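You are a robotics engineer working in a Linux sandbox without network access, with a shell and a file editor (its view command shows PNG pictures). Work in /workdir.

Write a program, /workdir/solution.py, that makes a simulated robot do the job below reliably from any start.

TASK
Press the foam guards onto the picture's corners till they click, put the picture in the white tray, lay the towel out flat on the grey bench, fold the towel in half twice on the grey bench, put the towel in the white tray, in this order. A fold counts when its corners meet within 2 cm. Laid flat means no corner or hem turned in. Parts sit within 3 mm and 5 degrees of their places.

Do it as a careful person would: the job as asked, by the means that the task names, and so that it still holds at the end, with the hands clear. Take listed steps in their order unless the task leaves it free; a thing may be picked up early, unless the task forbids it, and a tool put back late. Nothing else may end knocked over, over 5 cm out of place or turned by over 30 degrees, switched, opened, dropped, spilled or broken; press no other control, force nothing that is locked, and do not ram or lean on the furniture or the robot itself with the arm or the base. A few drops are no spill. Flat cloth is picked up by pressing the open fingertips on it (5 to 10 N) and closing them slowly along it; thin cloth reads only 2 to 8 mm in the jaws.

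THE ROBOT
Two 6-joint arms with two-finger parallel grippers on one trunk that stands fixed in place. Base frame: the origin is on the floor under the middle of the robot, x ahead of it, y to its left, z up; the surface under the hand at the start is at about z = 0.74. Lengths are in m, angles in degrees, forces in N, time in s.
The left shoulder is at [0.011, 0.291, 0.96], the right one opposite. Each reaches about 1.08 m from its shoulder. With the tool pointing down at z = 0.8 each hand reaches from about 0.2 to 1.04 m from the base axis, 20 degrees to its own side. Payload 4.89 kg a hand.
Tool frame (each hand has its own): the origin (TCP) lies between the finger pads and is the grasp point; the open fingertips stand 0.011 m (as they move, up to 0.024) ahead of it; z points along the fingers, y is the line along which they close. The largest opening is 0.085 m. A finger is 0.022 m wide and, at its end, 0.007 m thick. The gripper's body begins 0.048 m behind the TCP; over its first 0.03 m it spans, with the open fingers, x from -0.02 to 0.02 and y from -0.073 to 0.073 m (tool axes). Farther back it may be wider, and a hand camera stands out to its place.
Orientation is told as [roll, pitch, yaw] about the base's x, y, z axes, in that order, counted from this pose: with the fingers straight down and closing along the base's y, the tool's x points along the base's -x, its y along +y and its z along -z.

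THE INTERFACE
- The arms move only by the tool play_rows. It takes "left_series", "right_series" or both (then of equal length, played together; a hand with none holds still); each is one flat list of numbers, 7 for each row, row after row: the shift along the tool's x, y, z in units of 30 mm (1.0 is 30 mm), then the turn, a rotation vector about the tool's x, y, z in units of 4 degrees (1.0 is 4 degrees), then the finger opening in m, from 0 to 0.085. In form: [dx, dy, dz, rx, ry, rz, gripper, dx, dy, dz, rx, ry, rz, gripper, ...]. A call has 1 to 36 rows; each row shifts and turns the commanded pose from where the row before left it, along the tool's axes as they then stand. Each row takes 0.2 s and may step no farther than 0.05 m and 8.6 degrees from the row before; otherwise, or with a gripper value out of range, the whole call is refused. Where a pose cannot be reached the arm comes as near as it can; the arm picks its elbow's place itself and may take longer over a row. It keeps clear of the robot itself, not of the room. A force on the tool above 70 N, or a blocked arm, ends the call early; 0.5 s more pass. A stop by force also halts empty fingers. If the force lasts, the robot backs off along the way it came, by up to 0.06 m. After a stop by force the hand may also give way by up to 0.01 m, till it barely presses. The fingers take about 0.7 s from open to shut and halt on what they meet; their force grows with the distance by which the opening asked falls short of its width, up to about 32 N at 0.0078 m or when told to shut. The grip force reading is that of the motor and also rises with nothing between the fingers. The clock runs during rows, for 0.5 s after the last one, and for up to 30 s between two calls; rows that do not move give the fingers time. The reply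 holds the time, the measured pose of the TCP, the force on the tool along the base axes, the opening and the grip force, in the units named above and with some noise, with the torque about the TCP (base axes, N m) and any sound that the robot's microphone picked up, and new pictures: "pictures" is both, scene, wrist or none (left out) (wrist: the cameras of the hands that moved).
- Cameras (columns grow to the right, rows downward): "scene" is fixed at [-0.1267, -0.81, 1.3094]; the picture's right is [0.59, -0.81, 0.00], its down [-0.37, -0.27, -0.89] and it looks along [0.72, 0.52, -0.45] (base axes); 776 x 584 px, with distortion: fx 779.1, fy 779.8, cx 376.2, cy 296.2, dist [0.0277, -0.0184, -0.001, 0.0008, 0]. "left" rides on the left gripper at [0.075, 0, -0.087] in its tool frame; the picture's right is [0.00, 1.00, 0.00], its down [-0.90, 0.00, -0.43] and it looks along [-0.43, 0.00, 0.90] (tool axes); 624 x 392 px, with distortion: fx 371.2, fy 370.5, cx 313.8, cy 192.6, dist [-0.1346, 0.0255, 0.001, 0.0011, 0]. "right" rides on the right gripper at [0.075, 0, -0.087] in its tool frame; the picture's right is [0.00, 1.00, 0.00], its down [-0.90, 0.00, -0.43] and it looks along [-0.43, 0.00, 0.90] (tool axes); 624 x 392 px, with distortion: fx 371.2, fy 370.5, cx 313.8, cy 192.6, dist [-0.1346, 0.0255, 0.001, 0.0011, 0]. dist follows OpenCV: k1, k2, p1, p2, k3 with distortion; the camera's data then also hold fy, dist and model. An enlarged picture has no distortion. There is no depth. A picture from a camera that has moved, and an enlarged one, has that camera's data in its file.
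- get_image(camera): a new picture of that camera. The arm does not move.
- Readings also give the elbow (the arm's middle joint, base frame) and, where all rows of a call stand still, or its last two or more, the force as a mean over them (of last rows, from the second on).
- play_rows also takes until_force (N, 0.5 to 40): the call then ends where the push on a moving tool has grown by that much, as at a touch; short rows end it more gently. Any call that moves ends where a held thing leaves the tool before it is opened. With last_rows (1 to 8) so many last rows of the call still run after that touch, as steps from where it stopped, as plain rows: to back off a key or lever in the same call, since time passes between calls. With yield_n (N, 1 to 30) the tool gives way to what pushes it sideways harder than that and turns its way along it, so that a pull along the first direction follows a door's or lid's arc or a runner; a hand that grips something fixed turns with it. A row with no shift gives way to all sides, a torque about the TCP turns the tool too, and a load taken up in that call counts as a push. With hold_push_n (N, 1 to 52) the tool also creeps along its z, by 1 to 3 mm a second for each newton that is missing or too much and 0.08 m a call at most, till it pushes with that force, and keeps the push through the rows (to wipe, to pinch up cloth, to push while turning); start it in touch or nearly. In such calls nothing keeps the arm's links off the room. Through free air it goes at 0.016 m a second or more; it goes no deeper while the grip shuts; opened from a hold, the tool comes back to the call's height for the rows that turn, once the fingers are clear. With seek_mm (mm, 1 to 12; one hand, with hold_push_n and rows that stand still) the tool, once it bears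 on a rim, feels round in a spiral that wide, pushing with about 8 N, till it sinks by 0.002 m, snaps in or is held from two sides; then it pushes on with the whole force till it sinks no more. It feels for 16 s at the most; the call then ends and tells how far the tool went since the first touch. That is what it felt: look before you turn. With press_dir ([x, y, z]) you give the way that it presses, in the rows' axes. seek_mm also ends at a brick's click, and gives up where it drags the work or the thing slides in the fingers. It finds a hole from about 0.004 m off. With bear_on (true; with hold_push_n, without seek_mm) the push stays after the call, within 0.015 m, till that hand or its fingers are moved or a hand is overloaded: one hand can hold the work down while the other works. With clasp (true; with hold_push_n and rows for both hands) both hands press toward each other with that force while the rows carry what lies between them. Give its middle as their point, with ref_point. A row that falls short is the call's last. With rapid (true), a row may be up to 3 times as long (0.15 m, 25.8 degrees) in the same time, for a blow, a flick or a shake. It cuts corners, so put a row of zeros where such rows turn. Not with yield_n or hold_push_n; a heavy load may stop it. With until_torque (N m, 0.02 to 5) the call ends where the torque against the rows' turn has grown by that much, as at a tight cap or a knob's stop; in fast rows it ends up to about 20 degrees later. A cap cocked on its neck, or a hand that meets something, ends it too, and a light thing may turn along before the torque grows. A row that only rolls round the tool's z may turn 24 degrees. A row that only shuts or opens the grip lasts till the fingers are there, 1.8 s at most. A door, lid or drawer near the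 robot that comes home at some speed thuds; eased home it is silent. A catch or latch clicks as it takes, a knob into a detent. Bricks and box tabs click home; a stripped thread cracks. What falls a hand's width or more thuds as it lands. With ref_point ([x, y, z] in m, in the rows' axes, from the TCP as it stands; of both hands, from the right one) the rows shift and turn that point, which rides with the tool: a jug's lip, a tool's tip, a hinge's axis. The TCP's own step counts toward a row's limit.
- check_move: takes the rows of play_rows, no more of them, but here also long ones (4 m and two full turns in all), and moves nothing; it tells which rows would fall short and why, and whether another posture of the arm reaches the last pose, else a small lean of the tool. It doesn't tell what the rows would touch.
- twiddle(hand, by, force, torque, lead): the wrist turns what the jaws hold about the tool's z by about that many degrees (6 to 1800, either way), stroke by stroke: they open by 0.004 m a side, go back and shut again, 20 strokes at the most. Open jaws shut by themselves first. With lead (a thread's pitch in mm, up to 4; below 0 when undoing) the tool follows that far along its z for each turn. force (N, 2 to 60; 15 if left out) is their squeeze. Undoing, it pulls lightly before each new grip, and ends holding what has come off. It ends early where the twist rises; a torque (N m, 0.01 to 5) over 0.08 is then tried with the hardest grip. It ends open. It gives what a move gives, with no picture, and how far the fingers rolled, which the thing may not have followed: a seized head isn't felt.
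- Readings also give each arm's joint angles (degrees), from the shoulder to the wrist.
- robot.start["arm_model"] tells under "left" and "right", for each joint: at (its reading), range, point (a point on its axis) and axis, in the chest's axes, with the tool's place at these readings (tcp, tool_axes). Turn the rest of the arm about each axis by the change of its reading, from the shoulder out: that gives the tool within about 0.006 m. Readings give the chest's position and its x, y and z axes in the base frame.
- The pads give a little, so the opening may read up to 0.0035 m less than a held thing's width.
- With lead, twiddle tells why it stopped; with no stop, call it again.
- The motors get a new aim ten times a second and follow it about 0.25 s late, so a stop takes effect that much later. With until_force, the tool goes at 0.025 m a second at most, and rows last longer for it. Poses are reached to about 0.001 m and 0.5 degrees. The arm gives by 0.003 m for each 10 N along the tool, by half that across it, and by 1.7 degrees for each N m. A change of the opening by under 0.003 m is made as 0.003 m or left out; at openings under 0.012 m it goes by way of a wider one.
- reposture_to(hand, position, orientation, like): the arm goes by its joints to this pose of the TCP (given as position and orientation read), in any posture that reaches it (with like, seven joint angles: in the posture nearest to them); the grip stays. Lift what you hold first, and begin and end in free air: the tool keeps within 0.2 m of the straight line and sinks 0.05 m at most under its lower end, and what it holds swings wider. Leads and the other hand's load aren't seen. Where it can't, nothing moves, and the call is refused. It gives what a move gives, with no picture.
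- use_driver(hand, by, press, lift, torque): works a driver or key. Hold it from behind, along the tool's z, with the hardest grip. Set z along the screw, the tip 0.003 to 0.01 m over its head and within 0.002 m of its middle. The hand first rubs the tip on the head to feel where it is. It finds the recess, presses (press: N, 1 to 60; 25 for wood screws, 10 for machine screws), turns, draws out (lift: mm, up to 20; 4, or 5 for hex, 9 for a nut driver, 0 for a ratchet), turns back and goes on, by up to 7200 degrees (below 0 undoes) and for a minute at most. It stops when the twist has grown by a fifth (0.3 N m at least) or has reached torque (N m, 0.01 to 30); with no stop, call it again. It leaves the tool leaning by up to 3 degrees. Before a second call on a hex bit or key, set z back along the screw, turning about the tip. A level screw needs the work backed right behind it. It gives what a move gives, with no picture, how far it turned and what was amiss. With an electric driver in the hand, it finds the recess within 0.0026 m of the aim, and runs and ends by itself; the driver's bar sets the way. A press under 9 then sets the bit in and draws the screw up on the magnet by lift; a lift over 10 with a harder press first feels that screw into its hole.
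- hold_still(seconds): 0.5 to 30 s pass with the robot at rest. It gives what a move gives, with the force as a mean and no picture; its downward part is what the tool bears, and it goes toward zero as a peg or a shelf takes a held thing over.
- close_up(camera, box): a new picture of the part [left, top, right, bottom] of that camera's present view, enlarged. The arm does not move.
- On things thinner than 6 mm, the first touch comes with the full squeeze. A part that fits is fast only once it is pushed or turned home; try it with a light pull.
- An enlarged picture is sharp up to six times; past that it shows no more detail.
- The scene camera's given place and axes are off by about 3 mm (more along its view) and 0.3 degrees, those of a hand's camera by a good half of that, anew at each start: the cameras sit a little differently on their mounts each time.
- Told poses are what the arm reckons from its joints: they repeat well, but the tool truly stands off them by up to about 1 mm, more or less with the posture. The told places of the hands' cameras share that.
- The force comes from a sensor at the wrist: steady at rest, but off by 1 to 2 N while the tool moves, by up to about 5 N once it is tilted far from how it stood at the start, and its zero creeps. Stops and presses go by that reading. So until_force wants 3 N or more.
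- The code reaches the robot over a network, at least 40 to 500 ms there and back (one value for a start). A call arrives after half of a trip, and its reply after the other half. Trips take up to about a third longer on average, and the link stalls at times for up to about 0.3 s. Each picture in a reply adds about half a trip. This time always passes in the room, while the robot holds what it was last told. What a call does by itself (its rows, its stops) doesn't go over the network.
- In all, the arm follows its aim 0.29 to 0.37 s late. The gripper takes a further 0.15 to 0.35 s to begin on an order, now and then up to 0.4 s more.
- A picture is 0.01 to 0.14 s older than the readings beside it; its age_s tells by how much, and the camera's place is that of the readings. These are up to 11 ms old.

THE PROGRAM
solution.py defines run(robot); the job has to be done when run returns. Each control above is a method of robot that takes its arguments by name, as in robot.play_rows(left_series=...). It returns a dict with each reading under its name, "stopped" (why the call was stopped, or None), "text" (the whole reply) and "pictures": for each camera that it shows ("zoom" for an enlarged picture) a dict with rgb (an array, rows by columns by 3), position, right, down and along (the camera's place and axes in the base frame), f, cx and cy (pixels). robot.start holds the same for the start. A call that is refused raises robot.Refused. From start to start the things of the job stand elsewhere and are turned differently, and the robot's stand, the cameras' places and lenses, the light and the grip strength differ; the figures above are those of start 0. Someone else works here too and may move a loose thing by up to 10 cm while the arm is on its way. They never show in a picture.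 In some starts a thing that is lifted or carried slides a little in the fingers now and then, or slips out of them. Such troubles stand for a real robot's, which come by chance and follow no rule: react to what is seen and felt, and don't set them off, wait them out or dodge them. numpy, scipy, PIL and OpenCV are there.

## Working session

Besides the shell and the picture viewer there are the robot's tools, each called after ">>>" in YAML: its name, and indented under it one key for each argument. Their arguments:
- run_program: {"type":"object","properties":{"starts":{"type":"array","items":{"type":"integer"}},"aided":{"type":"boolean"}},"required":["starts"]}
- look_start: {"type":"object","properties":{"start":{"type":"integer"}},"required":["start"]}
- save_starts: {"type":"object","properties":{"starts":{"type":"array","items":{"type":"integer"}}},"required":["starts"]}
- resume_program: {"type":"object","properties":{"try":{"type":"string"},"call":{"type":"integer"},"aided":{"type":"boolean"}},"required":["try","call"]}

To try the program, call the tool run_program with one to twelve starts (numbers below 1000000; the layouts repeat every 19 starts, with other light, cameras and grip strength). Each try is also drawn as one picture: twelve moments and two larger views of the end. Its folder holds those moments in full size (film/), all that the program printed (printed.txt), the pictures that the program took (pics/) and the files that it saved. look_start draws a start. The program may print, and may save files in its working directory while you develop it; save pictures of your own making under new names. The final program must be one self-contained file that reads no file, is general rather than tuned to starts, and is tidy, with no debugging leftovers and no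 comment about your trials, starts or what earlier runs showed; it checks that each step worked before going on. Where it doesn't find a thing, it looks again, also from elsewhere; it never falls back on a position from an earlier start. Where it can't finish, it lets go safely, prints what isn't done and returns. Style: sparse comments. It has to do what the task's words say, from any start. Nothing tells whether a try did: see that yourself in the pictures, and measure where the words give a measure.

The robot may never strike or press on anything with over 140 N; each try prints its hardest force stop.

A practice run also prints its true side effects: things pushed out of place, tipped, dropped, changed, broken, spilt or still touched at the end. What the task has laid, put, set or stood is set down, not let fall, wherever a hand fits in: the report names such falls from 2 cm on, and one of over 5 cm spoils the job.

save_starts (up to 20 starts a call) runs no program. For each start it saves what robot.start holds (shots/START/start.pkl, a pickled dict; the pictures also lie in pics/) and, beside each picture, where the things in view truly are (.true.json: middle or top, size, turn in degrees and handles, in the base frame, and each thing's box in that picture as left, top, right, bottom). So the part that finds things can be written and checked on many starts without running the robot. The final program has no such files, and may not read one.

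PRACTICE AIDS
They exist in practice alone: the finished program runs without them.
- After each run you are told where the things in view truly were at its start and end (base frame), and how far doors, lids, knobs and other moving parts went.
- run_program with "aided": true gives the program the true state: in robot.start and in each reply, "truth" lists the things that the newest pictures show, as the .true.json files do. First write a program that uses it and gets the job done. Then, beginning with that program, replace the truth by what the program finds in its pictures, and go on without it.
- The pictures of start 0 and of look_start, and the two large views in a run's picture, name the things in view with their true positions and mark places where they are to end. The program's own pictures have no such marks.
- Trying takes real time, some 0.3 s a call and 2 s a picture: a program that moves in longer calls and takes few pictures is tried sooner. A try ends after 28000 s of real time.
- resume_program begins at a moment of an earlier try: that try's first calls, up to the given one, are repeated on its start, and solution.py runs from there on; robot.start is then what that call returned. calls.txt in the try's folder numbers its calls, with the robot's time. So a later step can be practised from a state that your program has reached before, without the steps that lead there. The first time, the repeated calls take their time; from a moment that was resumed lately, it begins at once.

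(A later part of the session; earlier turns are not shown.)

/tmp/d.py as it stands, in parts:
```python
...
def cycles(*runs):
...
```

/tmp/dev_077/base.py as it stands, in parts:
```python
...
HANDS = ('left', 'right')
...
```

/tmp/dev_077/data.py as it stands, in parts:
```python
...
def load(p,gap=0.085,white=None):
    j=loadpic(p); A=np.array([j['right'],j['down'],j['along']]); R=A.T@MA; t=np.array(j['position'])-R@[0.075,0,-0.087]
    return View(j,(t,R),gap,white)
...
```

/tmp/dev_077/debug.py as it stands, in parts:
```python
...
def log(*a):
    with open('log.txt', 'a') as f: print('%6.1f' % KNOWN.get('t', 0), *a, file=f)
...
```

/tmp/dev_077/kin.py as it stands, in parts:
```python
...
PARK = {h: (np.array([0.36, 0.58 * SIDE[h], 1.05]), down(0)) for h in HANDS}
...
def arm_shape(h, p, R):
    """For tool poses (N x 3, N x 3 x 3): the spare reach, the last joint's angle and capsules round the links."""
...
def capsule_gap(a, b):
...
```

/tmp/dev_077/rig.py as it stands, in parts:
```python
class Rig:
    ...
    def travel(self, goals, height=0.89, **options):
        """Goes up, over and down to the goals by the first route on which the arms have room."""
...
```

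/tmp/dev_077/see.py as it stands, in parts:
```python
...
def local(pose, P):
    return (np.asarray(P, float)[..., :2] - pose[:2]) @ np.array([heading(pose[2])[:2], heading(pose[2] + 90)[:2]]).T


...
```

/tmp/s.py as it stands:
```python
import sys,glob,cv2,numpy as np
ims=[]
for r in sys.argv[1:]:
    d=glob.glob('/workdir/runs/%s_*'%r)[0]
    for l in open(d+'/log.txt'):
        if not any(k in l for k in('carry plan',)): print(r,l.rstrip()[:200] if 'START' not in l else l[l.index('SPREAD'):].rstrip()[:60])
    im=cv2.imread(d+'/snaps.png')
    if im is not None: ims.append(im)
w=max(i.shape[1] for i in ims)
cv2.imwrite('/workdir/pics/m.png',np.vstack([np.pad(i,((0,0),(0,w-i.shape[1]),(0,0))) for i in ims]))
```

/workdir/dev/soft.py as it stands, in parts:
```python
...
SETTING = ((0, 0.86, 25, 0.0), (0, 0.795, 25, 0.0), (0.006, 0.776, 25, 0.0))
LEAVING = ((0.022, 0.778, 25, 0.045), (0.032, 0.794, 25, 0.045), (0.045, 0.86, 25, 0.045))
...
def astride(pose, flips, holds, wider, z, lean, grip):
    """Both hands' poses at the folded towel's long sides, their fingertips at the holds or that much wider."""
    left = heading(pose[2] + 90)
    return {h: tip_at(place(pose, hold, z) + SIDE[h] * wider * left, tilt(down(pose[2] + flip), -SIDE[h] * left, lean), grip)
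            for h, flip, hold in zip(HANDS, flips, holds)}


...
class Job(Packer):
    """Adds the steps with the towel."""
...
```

```bash
cd /workdir && cat > /tmp/k1.py <<'E'
exec(open('/tmp/an.py').read())
import d as D
class J(Job):
    def __init__(s): s.pos={h:PARK[h][0] for h in HANDS}; s.rot={h:PARK[h][1] for h in HANDS}
c=[c for c in D.cycles('078') if c['name']=='078_68'][0]; g=c['gripped']; pose=g['pose']; holds=[local(pose,t) for t in g['tips']]
print(pose,holds,c['boxed']['goal'])
j=J(); j.front=0.22
for l in open(c['dir']+'/log.txt'):
    if 'survey' in l: print(l); j.front=float(l.split()[4])
goal=c['boxed']['goal']
def detail(legs):
    links={}; out=[]
    for h in HANDS:
        spare,roll,links[h]=arm_shape(h,np.array([l[h][0] for l in legs]),np.array([l[h][1] for l in legs]))
        own=min(capsule_gap(a,b).min() for a in links[h][:2] for b in links[h][4:]); out.append('%s spare %.3f roll %.0f own %.3f'%(h,spare.min(),np.abs(roll).max(),own-0.055))
    G=np.array([[capsule_gap(a,b).min() for b in links['right']] for a in links['left']]); return out,'gap %.3f'%G.min(),np.unravel_index(G.argmin(),G.shape)
for flips in itertools.product((0,180),repeat=2):
    print(flips,'start',detail([astride(pose,flips,holds,*s) for s in ((0.03,0.745,12,0),(0,0.745,33,0),SETTING[0])]))
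    for sh in (-0.09,-0.04,0,0.04,0.08,0.12,0.16):
        print('  ',sh,detail([astride(goal+sh*Y,flips,holds,*s) for s in SETTING+LEAVING]))
for s in SETTING+LEAVING: print(s,detail([astride(goal,(180,0),holds,*s)]))
E
python3 /tmp/k1.py; grep -h "other arm" runs/0[4-7]*/log.txt | wc -l; grep -l "other arm" runs/0[4-7]*/log.txt
```

```text
[0.49460077 0.01648396 2.14345219] [array([-0.06243246,  0.00281391]), array([ 0.03535892, -0.05755858])] [ 0.3712724  -0.45470752  5.0396605 ]
   4.5 survey 4 front 0.223 [{'yaw': -90.0, 'centre': [0.62, -0.22, 0.74]}] (0.1 3.1 0.1) (-1.0 0.1 -0.4) (-1.4 -0.4 0.3)

(0, 0) start (['left spare 0.445 roll 27 own 0.132', 'right spare 0.367 roll 16 own 0.186'], 'gap 0.057', (8, 7))
   -0.09 (['left spare 0.024 roll 72 own 0.233', 'right spare 0.392 roll 65 own 0.155'], 'gap -0.017', (5, 0))
   -0.04 (['left spare 0.072 roll 71 own 0.235', 'right spare 0.423 roll 62 own 0.134'], 'gap -0.002', (5, 1))
   0 (['left spare 0.111 roll 70 own 0.235', 'right spare 0.446 roll 59 own 0.118'], 'gap -0.016', (7, 1))
   0.04 (['left spare 0.149 roll 69 own 0.236', 'right spare 0.466 roll 56 own 0.103'], 'gap -0.021', (7, 1))
   0.08 (['left spare 0.187 roll 67 own 0.236', 'right spare 0.484 roll 52 own 0.090'], 'gap -0.009', (7, 1))
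   0.12 (['left spare 0.225 roll 66 own 0.234', 'right spare 0.499 roll 47 own 0.080'], 'gap 0.009', (7, 1))
   0.16 (['left spare 0.263 roll 64 own 0.226', 'right spare 0.512 roll 42 own 0.072'], 'gap 0.028', (7, 1))
(0, 180) start (['left spare 0.445 roll 27 own 0.132', 'right spare 0.367 roll 169 own 0.186'], 'gap 0.062', (8, 8))
   -0.09 (['left spare 0.024 roll 72 own 0.233', 'right spare 0.392 roll 117 own 0.155'], 'gap -0.017', (5, 0))
   -0.04 (['left spare 0.072 roll 71 own 0.235', 'right spare 0.423 roll 121 own 0.134'], 'gap -0.002', (5, 1))
   0 (['left spare 0.111 roll 70 own 0.235', 'right spare 0.446 roll 124 own 0.118'], 'gap -0.016', (7, 1))
   0.04 (['left spare 0.149 roll 69 own 0.236', 'right spare 0.466 roll 128 own 0.103'], 'gap -0.021', (7, 1))
   0.08 (['left spare 0.187 roll 67 own 0.236', 'right spare 0.484 roll 133 own 0.090'], 'gap -0.009', (7, 1))
   0.12 (['left spare 0.225 roll 66 own 0.234', 'right spare 0.499 roll 138 own 0.080'], 'gap 0.009', (7, 1))
   0.16 (['left spare 0.263 roll 64 own 0.226', 'right spare 0.512 roll 144 own 0.072'], 'gap 0.028', (7, 1))
(180, 0) start (['left spare 0.445 roll 157 own 0.132', 'right spare 0.367 roll 16 own 0.186'], 'gap 0.057', (7, 8))
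   -0.09 (['left spare 0.024 roll 108 own 0.233', 'right spare 0.392 roll 65 own 0.155'], 'gap -0.017', (5, 0))
   -0.04 (['left spare 0.072 roll 110 own 0.235', 'right spare 0.423 roll 62 own 0.134'], 'gap -0.002', (5, 1))
   0 (['left spare 0.111 roll 111 own 0.235', 'right spare 0.446 roll 59 own 0.118'], 'gap 0.017', (5, 0))
   0.04 (['left spare 0.149 roll 113 own 0.236', 'right spare 0.466 roll 56 own 0.103'], 'gap 0.035', (6, 1))
   0.08 (['left spare 0.187 roll 114 own 0.236', 'right spare 0.484 roll 52 own 0.090'], 'gap 0.046', (6, 1))
   0.12 (['left spare 0.225 roll 116 own 0.234', 'right spare 0.499 roll 47 own 0.080'], 'gap 0.057', (7, 8))
   0.16 (['left spare 0.263 roll 118 own 0.226', 'right spare 0.512 roll 42 own 0.072'], 'gap 0.057', (7, 8))
(180, 180) start (['left spare 0.445 roll 157 own 0.132', 'right spare 0.367 roll 169 own 0.186'], 'gap 0.057', (7, 8))
   -0.09 (['left spare 0.024 roll 108 own 0.233', 'right spare 0.392 roll 117 own 0.155'], 'gap -0.017', (5, 0))
   -0.04 (['left spare 0.072 roll 110 own 0.235', 'right spare 0.423 roll 121 own 0.134'], 'gap -0.002', (5, 1))
   0 (['left spare 0.111 roll 111 own 0.235', 'right spare 0.446 roll 124 own 0.118'], 'gap 0.017', (5, 0))
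   0.04 (['left spare 0.149 roll 113 own 0.236', 'right spare 0.466 roll 128 own 0.103'], 'gap 0.035', (6, 1))
   0.08 (['left spare 0.187 roll 114 own 0.236', 'right spare 0.484 roll 133 own 0.090'], 'gap 0.046', (6, 1))
   0.12 (['left spare 0.225 roll 116 own 0.234', 'right spare 0.499 roll 138 own 0.080'], 'gap 0.057', (7, 8))
   0.16 (['left spare 0.263 roll 118 own 0.226', 'right spare 0.512 roll 144 own 0.072'], 'gap 0.057', (7, 8))
(0, 0.86, 25, 0.0) (['left spare 0.111 roll 110 own 0.235', 'right spare 0.472 roll 56 own 0.140'], 'gap 0.019', (5, 0))
(0, 0.795, 25, 0.0) (['left spare 0.117 roll 110 own 0.236', 'right spare 0.500 roll 56 own 0.120'], 'gap 0.017', (5, 0))
(0.006, 0.776, 25, 0.0) (['left spare 0.124 roll 110 own 0.236', 'right spare 0.502 roll 56 own 0.118'], 'gap 0.018', (5, 1))
(0.022, 0.778, 25, 0.045) (['left spare 0.140 roll 111 own 0.237', 'right spare 0.492 roll 57 own 0.125'], 'gap 0.023', (5, 0))
(0.032, 0.794, 25, 0.045) (['left spare 0.149 roll 111 own 0.237', 'right spare 0.481 roll 58 own 0.133'], 'gap 0.026', (5, 0))
(0.045, 0.86, 25, 0.045) (['left spare 0.155 roll 111 own 0.236', 'right spare 0.446 roll 59 own 0.157'], 'gap 0.029', (6, 0))
17
runs/044_start16/log.txt
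runs/046_start10/log.txt
runs/046_start17/log.txt
runs/060_start1/log.txt
runs/067_start24/log.txt
runs/072_start25/log.txt
runs/073_start42/log.txt
runs/073_start49/log.txt
runs/078_start68/log.txt
```

```bash
cd /workdir && for d in 067_start24 072_start25 073_start42 073_start49 060_start1; do echo == $d; grep -B2 "other arm" runs/$d/log.txt | cut -c1-230; done; grep -h "out of reach\|blocked" runs/078*/log.txt | cut -c1-200; grep -h "tight route" runs/078*/log.txt | cut -c1-120 | head -20
```

```text
== 067_start24
 405.5 flat? area 0.0782 [-208.   48. -181.   32.] [ 5.  5. 30. 18.] [[[36, -74]], [[0, 3]], [[-48, 107]], [[5, 7]]] open 0.63 top 0.768
 405.5 edge 1.94 False [[438, 95], [845, 71]] [-64, -96] of 16 best 1.90
 415.1   ! 124 left hand out of reach, approached as far as the arm can: row 1 (row 1: the arm would meet the other arm; short by 0.015 m and 0.0 degrees)
--
 569.2 edge 0.61 True [[421, -226], [662, -232]] [88, 85] of 8 best 0.61
 587.7 pinch [(0.0044, [-12, -17], 3), (0.0052, [2, -13], 2)]
 590.0   ! 176 right hand out of reach, approached as far as the arm can: row 7 (row 7: the arm would meet the other arm; short by 0.01 m and 6.0 degrees)
== 072_start25
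 673.4 edge 0.35 True [[389, -241], [620, -267]] [81, 79] of 8 best 0.35
 696.6 pinch [(0.0067, [-12, -11], 3), (0.004, [5, -12], 2)]
 699.9   ! 56 right hand out of reach, approached as far as the arm can: row 7 (row 7: the arm would meet the other arm; short by 0.008 m and 5.0 degrees)
== 073_start42
1035.8 edge 1.07 True [[671, 49], [437, 94]] [-104, -103] of 8 best 1.07
1055.0 pinch [(0.0066, [12, 13], 1), (0.0059, [-2, 16], 0)]
1057.9   ! 314 left hand out of reach, approached as far as the arm can: row 7 (row 7: the arm would meet the other arm; short by 0.005 m and 4.0 degrees) | right hand out of reach, approached as far as the arm can: row 7 (row 7: 
== 073_start49
 468.5 carry plan (0.0, 0.0, (0, 0))
 479.6 scoop [(0.0084, 0.7469), (0.0095, 0.7475)]
 490.0   ! 163 stopped in row 4 (left hand): the arm was blocked (arm near the other arm); the commanded pose is now the measured one
 491.5   ! 164 left hand out of reach, approached as far as the arm can: row 1 (row 1: the arm would meet the other arm; short by 0.01 m and 0.0 degrees)
 493.0   ! 165 left hand out of reach, approached as far as the arm can: row 4 (row 4: the arm would meet the other arm; short by 0.018 m and 0.0 degrees)
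 494.7   ! 166 left hand out of reach, approached as far as the arm can: row 2 (row 2: the arm would meet the other arm; short by 0.044 m and 1.0 degrees)
 494.7 BOXED SPREAD 84 [[43, 71], [28, 79], [23, 60]] c [-111, -5] [[0.0, -1.0, -1.0], [1.0, 0.0, -0.0]] open 0.25 top 0.817
 495.8   ! 167 left hand out of reach, approached as far as the arm can: row 1 (row 1: the arm would meet the other arm; short by 0.036 m and 1.0 degrees)
--
 913.7 edge 2.09 False [[785, -282], [390, -222]] [111, 76] of 16 best 2.04
 937.3 pinch [(0.0028, [52, 84], 1), (0.0077, [1, 1], 3)]
 938.8   ! 296 left hand out of reach, approached as far as the arm can: row 4 (row 4: the arm would meet the other arm; short by 0.02 m and 0.0 degrees)
== 060_start1
 452.4 edge 2.17 True [[416, -294], [782, -285]] [74, 102] of 31 best 2.17
 474.9 pinch [(0.0027, [84, -38], 1), (0.0065, [13, -16], 2)]
 476.6   ! 142 left hand out of reach, approached as far as the arm can: row 4 (row 4: the arm would meet the other arm; short by 0.005 m and 0.0 degrees)
 497.9   ! 149 left hand out of reach, approached as far as the arm can: row 20 (row 20: the arm would meet the other arm; short by 0.003 m and 0.0 degrees)
 500.6   ! 151 left hand out of reach, approached as far as the arm can: row 2 (row 2: the arm would meet the other arm; short by 0.011 m and 0.0 degrees)
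 501.8   ! 152 stopped in row 2 (left hand): the arm was blocked (arm near the other arm); the commanded pose is now the measured one
   0.0 tight route -0.011 {'left': array([0.42, 0.15, 1.17]), 'right': array([ 0.42, -0.42,  1.17])}
   0.0 tight route -0.039 {'left': array([0.42, 0.15, 1.17]), 'right': array([ 0.42, -0.42,  1.17])}
   0.0 tight route -0.018 {'left': array([0.42, 0.15, 1.17]), 'right': array([ 0.42, -0.42,  1.17])}
   0.0 tight route -0.042 {'left': array([0.42, 0.15, 1.17]), 'right': array([ 0.42, -0.42,  1.17])}
1187.5 tight route -0.001 {'left': array([0.77, 0.13, 0.84]), 'right': array([0.82, 0.02, 0.84])}
   0.0 tight route -0.014 {'left': array([0.42, 0.15, 1.17]), 'right': array([ 0.42, -0.42,  1.17])}
```

```bash
cd /workdir && cat dev/kcheck.py; grep -l check_move dev/*.py; cat dev/lab.sh; sed -n 1,76p dev/lab.py; cat dev/e21.py; grep -h "tray" runs/0[67]*_start*/log.txt | grep -c . ; python3 - <<'E'
import glob,json
seen={}
for f in glob.glob('/workdir/shots/*/pics/*scene*.true.json'):
    s=int(f.split('/')[3]); T=json.load(open(f)); T=T if isinstance(T,list) else T.get('things',T)
    t=[x for x in T if x['name']=='white tray']
    if t: seen[s%19]=(t[0].get('centre',t[0].get('top'))[:2],t[0].get('yaw'))
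for k in sorted(seen): print(k,seen[k])
E
```

```text
exec(open('/workdir/dev/util.py').read()); exec(open('/workdir/dev/kin.py').read()); exec(open('/workdir/dev/exp.py').read())
def chk(poses):
    L={};s=''
    for h,(p,R,*_) in poses.items():
        sp,roll,l=arm_shape(h,p[None],R[None]); L[h]=l
        own=min(capsule_gap(a,b)[0] for a in l[:2] for b in l[4:])
        low=min(min(a[0][0,2],a[1][0,2])-a[2] for a in l[3:9])
        s+=f'{h[0]} sp {sp[0]:.3f} roll {roll[0]:4.0f} own {own:.3f} low {low-0.74:.3f} | '
    if len(L)==2: s+='gap %.3f'%min(capsule_gap(a,b)[0] for a in L['left'] for b in L['right'])
    return s
if __name__=='__main__':
  X=np.array([1.,0,0])
  for yc in (-0.08,):
    for name,yaw,pts in (('d=-x',180,[(0.80,-30),(0.80,0),(0.75,-30),(0.5,60),(0.45,60),(0.5,45)]),('d=+x',0,[(0.45,30),(0.45,45),(0.75,-45),(0.75,-60),(0.70,-60)])):
        for x,a in pts:
            print(name,x,a,chk({h:tipat([x,yc+SIDE[h]*0.085,0.76],tilt(down(yaw),X,a)) for h in HANDS}))
    for x,z,a in ((0.87,1.17,45),(0.92,1.17,45),(0.8,1.17,30),(0.7,1.17,0),(0.4,0.75,0),(0.35,0.75,0),(0.3,0.75,0)):
        print('flat',x,z,a,chk({h:tipat([x,yc+SIDE[h]*0.11,z],tilt(down(0),X,a)) for h in HANDS}))
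    for y in (0.1,-0.05,-0.2):
      for near in HANDS:
        print('fold1',y,near,chk({h:tipat([0.62+(-0.135 if h==near else 0.135),y,0.76],down(0)) for h in HANDS}))
dev/e1.py
dev/e18.py
dev/e6.py
#!/bin/bash
cd /workdir/dev; for p in base debug kin rig see things cloth scout rigid soft $*; do cat $p.py; echo; echo; done > ../solution.py; python3 -m py_compile ../solution.py
YC=-0.08
def tipw(w): return 0.011+0.05715*(math.sqrt(1-((w/2-0.0049)/0.05715)**2)-0.753)
def flat2(g,robot):
    C = np.array(thing(robot.start,'towel')[0]['own_corners']); m = np.array(thing(robot.start,'towel')[0]['centre'])
    e = unit(at(C[2]-C[3],0)); n = np.cross(e, UP)
    if n@(m-C[2])<0: n=-n
    R = down(wrap(bearing(e)-90,180))
    pinch(g,{'left':(C[2]-e*0.022+n*0.010,R),'right':(C[3]+e*0.022+n*0.010,R)})
    def P(x,z,w,a=0,gr=None,**k): return {**{h:tipat([x,YC+SIDE[h]*w/2,z],tilt(down(0),X,a),gr) for h in HANDS},**k}
    g.go({h:(at(g.pos[h],0.95),) for h in HANDS}, P(0.6,1.17,0.18))
    r=g.go(P(0.6,1.17,0.27), until_force=3); log('taut',brief(r,*HANDS))
    w=g.pos['left'][1]-g.pos['right'][1]-0.003
    r=g.go(P(0.92,1.17,w,45,step=0.03),dict(P(0.92,1.17,w,45),rows=4),P(0.47,0.79,w,0,step=0.025),P(0.41,0.752,w,0,step=0.02),P(0.41,0.752,w,0,0.04,rows=3),P(0.40,0.85,w,0,0.04))
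def prelude(g,robot):
    B=thing(robot.start,'picture')[0]; p=np.array(B['centre'])-0.056*heading(B['yaw']+90); R=down(wrap(B['yaw'],180))
    g.move('left',(at(p,0.85),R,0.034),(at(p,0.80),)); r=g.move('left',(at(p,0.775),),until_force=4)
    g.move('left',(g.pos['left']+0.002*UP,),(None,None,0.0))
    g.go({'left':(g.pos['left']+0.24*Y-0.001*UP,)},step=0.025)
    g.move('left',(None,None,0.034),(at(g.pos['left'],0.95),))
    flat2(g,robot)
def corners(r): return np.array(tw(r)[0])
def mm(v): return (np.asarray(v)[...,:2]*1000).round().astype(int).tolist()
def spread(C): return 'SPREAD %.0f'%(1000*max(apart(a,b) for a in C for b in C)),mm(C-C.mean(0))
def tip(g,h): return g.pos[h]+TIP*g.rot[h][:,2]
def edge_pinch(g,spots,dep,w,push,tl,still,top,via=0.82):
    dep/=1000; w/=1000; Rs={h:tilt(R,-n,tl) for h,(p,n,R) in spots.items()}; t=math.radians(tl)
    c={h:n*math.cos(t)-UP*math.sin(t) for h,(p,n,R) in spots.items()}
    def P(z): return {h:(at(p-n*dep,z)+c[h]*w/2-tipw(w)*Rs[h][:,2],Rs[h],w) for h,(p,n,R) in spots.items()}
    g.go(P(via),P(top+0.002)|{'step':0.03})
    ws=list(np.arange(w-0.004,0.0115,-0.004)); p0=dict(g.pos); legs=[{h:() for h in spots}|{'rows':5}]
    for x,x0 in zip(ws+[0.0,0.0],[w]+ws+[0.006]): legs.append({h:(p0[h]-c[h]*(w-x0)/2*still,None,x) for h in spots})
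    r=g.go(*legs,hold_push_n=push); log(' pinch',[(r[h+'_finger_gap'],r[h+'_force'][2],mm(tip(g,h)),round(tip(g,h)[2],4)) for h in spots],r['stopped'])
def carry_over(g,goal,d,H,zend,rt=0,opening=0.03):
    s={h:tip(g,h) for h in goal}; R0=dict(g.rot)
    def P(t,z,**k): return {h:tipat(at(s[h]+(goal[h]-s[h])*t,z),tilt(R0[h],d,-rt*t)) for h in goal}|k
    z0=0.748; L=apart(*[(s[h],goal[h]) for h in goal][0])
    r=g.go(P(0.03/L,z0+0.04),P(0.38,z0+H),P(0.62,z0+H*0.95),P(1-0.025/L,zend+0.03),P(1,zend,step=0.012),step=0.022)
    log(' held',[(r[h+'_finger_gap'],r[h+'_force'][2],mm(tip(g,h))) for h in goal],r['stopped'])
    g.go({h:(g.pos[h]+0.006*d,None,opening) for h in goal}|{'rows':3},{h:(g.pos[h]+0.035*UP+0.012*d,) for h in goal}|{'step':0.012},{h:(at(g.pos[h]+0.012*d,0.9),None,OPEN) for h in goal},pictures='wrist')
    return g.last
def scoop(g,spots,dep,m,push,tl,layers,via=0.82,pictures='none'):
    t=math.radians(tl); dep/=1000; w=(dep+m/1000)/math.cos(t); Rs={h:tilt(R,-n,tl) for h,(p,n,R) in spots.items()}
    def zI(x): return 0.74+max(0.002*layers,(x+0.007)*math.sin(t))
    def P(h,x,z):
        p,n,_=spots[h]; return at(p-n*dep,z)+(n*math.cos(t)-UP*math.sin(t))*x/2-tipw(x)*Rs[h][:,2]
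    z0=max(zI(w)+0.004,0.74+0.0055*layers+0.002)
    g.go({h:(P(h,w,via),Rs[h],w) for h in spots},{h:(P(h,w,z0),) for h in spots}|{'step':0.03})
    ws=list(np.linspace(w,0.012,int((w-0.012)/0.004)+1)[1:]); legs=[{h:() for h in spots}|{'rows':6}]
    for x,x0 in zip(ws+[0.0,0.0],[w]+ws+[0.002*layers+0.002]): legs.append({h:(P(h,x0,zI(x0)+z0-zI(w)),None,x) for h in spots})
    r=g.go(*legs,hold_push_n=push,pictures=pictures); log(' scoop',(dep,m,push,tl),[(r[h+'_finger_gap'],r[h+'_force'][2],float(round(tip(g,h)[2],4))) for h in spots],r['stopped'] or '')
def flat3(g,robot,sweep):
    C = np.array(thing(robot.start,'towel')[0]['own_corners']); m = np.array(thing(robot.start,'towel')[0]['centre'])
    e = unit(at(C[2]-C[3],0)); n = np.cross(e, UP)
    if n@(m-C[2])<0: n=-n
    R = down(wrap(bearing(e)-90,180))
    pinch(g,{'left':(C[2]-e*0.022+n*0.010,R),'right':(C[3]+e*0.022+n*0.010,R)})
    def P(x,z,w,a=0,gr=None,**k): return {**{h:tipat([x,YC+SIDE[h]*w/2,z],tilt(down(0),X,a),gr) for h in HANDS},**k}
    g.go({h:(at(g.pos[h],0.95),) for h in HANDS}, P(0.6,1.17,0.18))
    r=g.go(P(0.6,1.17,0.27), until_force=3)
    w=g.pos['left'][1]-g.pos['right'][1]-0.003; log('taut',round(w,3))
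    g.go(P(0.92,1.17,w,45,step=0.03),dict(P(0.92,1.17,w,45),rows=4),P(0.47,0.79,w,0,step=0.025),P(0.41,0.750,w,0,step=0.02))
    if sweep==1:
        g.go(P(0.41,0.750,w+0.02,0,0.03,rows=3),P(0.41,0.746,w+0.04,0,0.03),P(0.41,0.746,0.33,0,0.03,step=0.01))
    elif sweep==2:
        g.go(P(0.41,0.750,w+0.03,0,0.04,rows=3),P(0.41,0.744,w+0.04,0,0.04),P(0.41,0.744,0.36,0,0.04,step=0.01))
    elif sweep==3:
        g.go(P(0.41,0.77,w,0),P(0.41,0.77,w+0.05,0,0.05,rows=3))
    else: g.go(P(0.41,0.752,w,0,0.04,rows=3))
    g.go({h:(at(g.pos[h],0.85),) for h in HANDS})
def prelude3(g,robot,sweep):
    B=thing(robot.start,'picture')[0]; p=np.array(B['centre'])-0.056*heading(B['yaw']+90); R=down(wrap(B['yaw'],180))
    g.move('left',(at(p,0.85),R,0.034),(at(p,0.80),)); r=g.move('left',(at(p,0.775),),until_force=4)
    g.move('left',(g.pos['left']+0.002*UP,),(None,None,0.0))
    g.go({'left':(g.pos['left']+0.24*Y-0.001*UP,)},step=0.025)
    g.move('left',(None,None,0.034),(at(g.pos['left'],0.95),))
    flat3(g,robot,sweep)
def setup(robot):
    job = Job(robot)
    job.grip = {h: job.gap(h) if job.gap(h) < 0.08 else OPEN for h in HANDS}
    job.front, job.near, job.lane = 0.271, 0.40, -0.07
    job.travel({'left': (*PARK['left'], OPEN)}, pictures='both')
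    return job
def snap(job, tag, box=(180, 60, 460, 300)):
    z = job.robot.close_up(camera='left', box=list(box))['pictures']['zoom']['rgb']
    KNOWN.setdefault('snaps', []).append(cv2.putText(cv2.resize(np.ascontiguousarray(z[::-1, ::-1, :3]), (392, 336), interpolation=cv2.INTER_AREA), tag, (4, 18), 0, 0.6, (255, 255, 0), 2))
    S = KNOWN['snaps'] + [KNOWN['snaps'][0] * 0] * (-len(KNOWN['snaps']) % 4)
    cv2.imwrite('snaps.png', np.vstack([np.hstack(S[i:i + 4]) for i in range(0, len(S), 4)])[..., ::-1])

def ssnap(job, tag, P, half=70):
    pic = job.robot.start['pictures'].get('scene') or KNOWN['scene']
    d = np.array(P) - pic['position']; u = pic['cx'] + pic['f'] * (d @ pic['right']) / (d @ pic['along']); v = pic['cy'] + pic['f'] * (d @ pic['down']) / (d @ pic['along'])
    u, v = int(np.clip(u, half * 1.3, 775 - half * 1.3)), int(np.clip(v, half, 583 - half))
    r = job.robot.close_up(camera='scene', box=[int(u - half * 1.25), v - half, int(u + half * 1.25), v + half]); absorb(r) if 't' in r else None
    z = r['pictures']['zoom']['rgb']
    KNOWN.setdefault('snaps', []).append(cv2.putText(cv2.resize(np.ascontiguousarray(z[..., :3]), (375, 300), interpolation=cv2.INTER_AREA), tag, (4, 18), 0, 0.6, (255, 255, 0), 2))
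    S = KNOWN['snaps'] + [KNOWN['snaps'][0] * 0] * (-len(KNOWN['snaps']) % 4)
    cv2.imwrite('snaps.png', np.vstack([np.hstack(S[i:i + 4]) for i in range(0, len(S), 4)])[..., ::-1])
49
0 ([0.565, -0.541], -94.0)
1 ([0.524, -0.553], -101.0)
2 ([0.458, -0.547], -91.0)
3 ([0.612, -0.447], -73.0)
4 ([0.462, -0.509], -82.0)
5 ([0.474, -0.424], -111.0)
6 ([0.483, -0.477], -90.0)
7 ([0.545, -0.604], -88.0)
8 ([0.509, -0.529], -103.0)
9 ([0.516, -0.661], -94.0)
10 ([0.541, -0.507], -82.0)
11 ([0.384, -0.571], -85.0)
12 ([0.453, -0.557], -85.0)
13 ([0.476, -0.569], -107.0)
14 ([0.473, -0.414], -62.0)
15 ([0.398, -0.476], -92.0)
16 ([0.478, -0.543], -68.0)
17 ([0.389, -0.459], -99.0)
18 ([0.473, -0.54], -87.0)
```

```bash
cd /workdir && cat > dev/e43.py <<'E'
def run(robot):
    job = Job(robot); job.front = 0.4
    holds = [np.array([-0.062, 0.003]), np.array([0.035, -0.058])]; out = []
    for flips in ((0, 0), (180, 0)):
        job.travel(astride(np.array([0.5, 0.0, 0.0]), flips, holds, 0, 0.95, 25, 0.0))
        for x, y, yaw in itertools.product((0.36, 0.39, 0.43, 0.47), np.arange(-0.53, -0.25, 0.03), (-12, 10)):
            goal = np.array([x, y, yaw]); series = {}
            for h in HANDS:
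                P0 = [(job.pos[h], job.rot[h], 0)] + [astride(goal, flips, holds, *s)[h] for s in SETTING + LEAVING]
                series[h + '_series'] = [float(v) for (p, R, _), (q, S, grip) in zip(P0, P0[1:]) for v in (*(R.T @ (q - p) / 0.03), *(Rot.from_matrix(R.T @ S).as_rotvec(degrees=True) / 4), grip)]
            out.append((flips, goal.tolist(), robot.check_move(**series)['text']))
    json.dump(out, open('checks.json', 'w'))
E
dev/lab.sh e43
```

```text
(no output)
```

>>> run_program:
  starts: [11]
  aided: true

```text
start 11: the program ran to its end; ended at 33 s after 162 calls; force stops 0; side effects: none; picture: runs/079_start11/film.png
truly, at the start (base frame, m): corner guard middle [0.498, 0.147, 0.763], turned 157.0 degrees; corner guard middle [0.468, 0.077, 0.763], turned 157.0 degrees; corner guard middle [0.406, 0.186, 0.763], turned 157.0 degrees; corner guard middle [0.376, 0.116, 0.763], turned 157.0 degrees; picture middle [0.373, -0.022, 0.764], turned 157.0 degrees; white tray top [0.384, -0.571, 0.744], turned -85.0 degrees; towel middle [0.403, -0.203, 0.762], its own corners [[0.361, -0.231, 0.743], [0.444, -0.314, 0.745], [0.453, -0.077, 0.761], [0.258, -0.195, 0.744]], 29% lying open; grey bench top [0.62, -0.22, 0.74], turned -90.0 degrees; white tray middle [0.384, -0.571, 0.767], turned -85.0 degrees; picture board middle [0.403, 0.05, 0.749], turned 157.0 degrees
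truly, at the end (base frame, m): corner guard middle [0.498, 0.147, 0.763], turned 157.0 degrees; corner guard middle [0.468, 0.077, 0.763], turned 157.0 degrees; corner guard middle [0.406, 0.186, 0.763], turned 157.0 degrees; corner guard middle [0.376, 0.116, 0.763], turned 157.0 degrees; picture middle [0.373, -0.022, 0.764], turned 157.0 degrees; white tray top [0.384, -0.571, 0.744], turned -85.0 degrees; towel middle [0.403, -0.203, 0.762], its own corners [[0.361, -0.231, 0.743], [0.444, -0.314, 0.745], [0.453, -0.077, 0.761], [0.258, -0.195, 0.744]], 29% lying open; grey bench top [0.62, -0.22, 0.74], turned -90.0 degrees; picture board middle [0.403, 0.05, 0.749], turned 157.0 degrees
```

```bash
cd /workdir && cat > /tmp/k2.py <<'E'
exec(open('/tmp/an.py').read())
out=json.load(open(glob.glob('/workdir/runs/079_start11/checks.json')[0])); holds=[np.array([-0.062,0.003]),np.array([0.035,-0.058])]
print(out[0][2][:600]); print(out[9][2][:600])
R=[]
for flips,goal,text in out:
    legs=[astride(np.array(goal),flips,holds,*s) for s in SETTING+LEAVING]
    A={h:arm_shape(h,np.array([l[h][0] for l in legs]),np.array([l[h][1] for l in legs])) for h in HANDS}
    G=np.array([[capsule_gap(a,b).min() for b in A['right'][2]] for a in A['left'][2]]); own=min(capsule_gap(a,b).min() for a in A['right'][2][:2] for b in A['right'][2][4:])
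    R.append((flips,goal,G,A['left'][0].min(),own,text))
for flips,goal,G,sp,own,text in sorted(R,key=lambda r:r[2].min()):
    bad='short' in text
    if G.min()>-0.005 and (bad or G.min()<0.045): print(flips,np.round(goal,2),'gap %.3f'%G.min(),np.unravel_index(G.argmin(),G.shape),'sp %.3f own %.3f'%(sp,own),re.findall(r'short by ([\d.]+)',text)[:3],set(re.findall(r'would meet [a-z ]+',text)))
E
python3 /tmp/k2.py | cut -c1-170
```

```text
left hand would fall short: row 1 (row 1: the arm would meet the other arm; short by 0.103 m and 2.0 degrees; no clear posture reaches the last pose from here; it does wi
right hand would fall short: row 1 (row 1: the arm would meet the other arm; short by 0.107 m and 2.0 degrees; another posture of the arm reaches the last pose)
left hand would fall short: row 1 (row 1: the arm would meet the other arm; short by 0.078 m and 2.0 degrees; another posture of the arm reaches the last pose)
right hand would fall short: row 1 (row 1: the arm would meet the other arm; short by 0.065 m and 1.0 degrees; another posture of the arm reaches the last pose)
[0, 0] [ 0.39 -0.53 10.  ] gap -0.004 (5, 0) sp 0.029 own 0.219 ['0.047', '0.03'] {'would meet the other arm'}
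[180, 0] [ 0.39 -0.53 10.  ] gap -0.004 (5, 0) sp 0.029 own 0.219 ['0.047', '0.035'] {'would meet the other arm'}
[0, 0] [ 0.36 -0.32 10.  ] gap 0.001 (7, 1) sp 0.239 own 0.134 ['0.013', '0.012'] {'would meet the other arm'}
[0, 0] [ 0.39 -0.41 10.  ] gap 0.001 (7, 1) sp 0.144 own 0.178 ['0.059', '0.057'] {'would meet the other arm'}
[0, 0] [ 0.39 -0.38 10.  ] gap 0.004 (7, 1) sp 0.173 own 0.170 ['0.058', '0.057'] {'would meet the other arm'}
[0, 0] [ 0.39 -0.5  10.  ] gap 0.004 (5, 0) sp 0.058 own 0.208 ['0.026', '0.014'] {'would meet the other arm'}
[180, 0] [ 0.39 -0.5  10.  ] gap 0.004 (5, 0) sp 0.058 own 0.208 ['0.026', '0.02'] {'would meet the other arm'}
[180, 0] [ 0.36 -0.44 10.  ] gap 0.005 (5, 0) sp 0.124 own 0.169 ['0.012', '0.003'] {'would meet the other arm'}
[0, 0] [ 0.39 -0.44 10.  ] gap 0.006 (7, 1) sp 0.115 own 0.188 ['0.062', '0.042'] {'would meet the other arm'}
[0, 0] [  0.36  -0.35 -12.  ] gap 0.008 (7, 1) sp 0.219 own 0.086 ['0.01', '0.042'] {'would meet the other arm'}
[180, 0] [  0.36  -0.53 -12.  ] gap 0.009 (5, 0) sp 0.049 own 0.171 ['0.018'] {'would meet the other arm'}
[0, 0] [  0.39  -0.47 -12.  ] gap 0.013 (7, 1) sp 0.096 own 0.158 ['0.049', '0.048'] {'would meet the other arm'}
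[0, 0] [  0.39  -0.5  -12.  ] gap 0.014 (7, 1) sp 0.067 own 0.172 ['0.052', '0.041'] {'would meet the other arm'}
[0, 0] [ 0.39 -0.35 10.  ] gap 0.015 (7, 1) sp 0.201 own 0.163 ['0.056', '0.042'] {'would meet the other arm'}
[0, 0] [ 0.36 -0.29 10.  ] gap 0.015 (7, 1) sp 0.268 own 0.130 ['0.006', '0.05'] {'would meet the other arm'}
[0, 0] [ 0.39 -0.47 10.  ] gap 0.016 (5, 1) sp 0.087 own 0.198 ['0.006', '0.051'] {'would meet the other arm'}
[180, 0] [ 0.39 -0.47 10.  ] gap 0.016 (5, 1) sp 0.087 own 0.198 ['0.007', '0.025'] {'would meet the other arm'}
[0, 0] [  0.39  -0.44 -12.  ] gap 0.018 (7, 1) sp 0.124 own 0.144 ['0.056', '0.006'] {'would meet the other arm'}
[180, 0] [ 0.36 -0.41 10.  ] gap 0.019 (6, 1) sp 0.153 own 0.158 ['0.043', '0.023'] {'would meet the other arm'}
[0, 0] [  0.39  -0.41 -12.  ] gap 0.019 (7, 1) sp 0.152 own 0.131 ['0.062', '0.053'] {'would meet the other arm'}
[180, 0] [  0.36  -0.5  -12.  ] gap 0.021 (5, 0) sp 0.077 own 0.155 ['0.061'] {'would meet the other arm'}
[0, 0] [  0.39  -0.53 -12.  ] gap 0.022 (7, 1) sp 0.039 own 0.186 ['0.024', '0.021'] {'would meet the other arm'}
[0, 0] [  0.39  -0.38 -12.  ] gap 0.026 (7, 1) sp 0.179 own 0.119 [] set()
[180, 0] [ 0.36 -0.38 10.  ] gap 0.027 (6, 1) sp 0.182 own 0.149 ['0.058', '0.057'] {'would meet the other arm'}
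[0, 0] [  0.36  -0.32 -12.  ] gap 0.028 (7, 1) sp 0.247 own 0.076 [] set()
[0, 0] [ 0.43 -0.53 10.  ] gap 0.029 (5, 0) sp 0.017 own 0.238 [] set()
[180, 0] [ 0.43 -0.53 10.  ] gap 0.029 (5, 0) sp 0.017 own 0.238 [] set()
[180, 0] [ 0.39 -0.44 10.  ] gap 0.031 (5, 0) sp 0.115 own 0.188 [] set()
[0, 0] [ 0.39 -0.32 10.  ] gap 0.031 (7, 1) sp 0.229 own 0.157 [] set()
[180, 0] [  0.36  -0.47 -12.  ] gap 0.034 (6, 1) sp 0.106 own 0.139 ['0.026', '0.024'] {'would meet the other arm'}
[180, 0] [  0.39  -0.53 -12.  ] gap 0.034 (5, 0) sp 0.039 own 0.186 [] set()
[0, 0] [ 0.36 -0.26 10.  ] gap 0.035 (7, 1) sp 0.296 own 0.127 [] set()
[180, 0] [  0.36  -0.44 -12.  ] gap 0.038 (6, 1) sp 0.134 own 0.124 [] set()
[0, 0] [ 0.43 -0.5  10.  ] gap 0.038 (5, 0) sp 0.045 own 0.229 [] set()
[180, 0] [ 0.43 -0.5  10.  ] gap 0.038 (5, 0) sp 0.045 own 0.229 [] set()
[180, 0] [  0.36  -0.41 -12.  ] gap 0.039 (6, 1) sp 0.163 own 0.110 [] set()
[180, 0] [ 0.36 -0.35 10.  ] gap 0.039 (6, 1) sp 0.211 own 0.141 [] set()
[0, 0] [  0.39  -0.35 -12.  ] gap 0.039 (7, 1) sp 0.207 own 0.109 [] set()
[180, 0] [  0.36  -0.38 -12.  ] gap 0.044 (6, 1) sp 0.191 own 0.097 [] set()
[180, 0] [  0.39  -0.5  -12.  ] gap 0.045 (5, 0) sp 0.067 own 0.172 [] set()
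```

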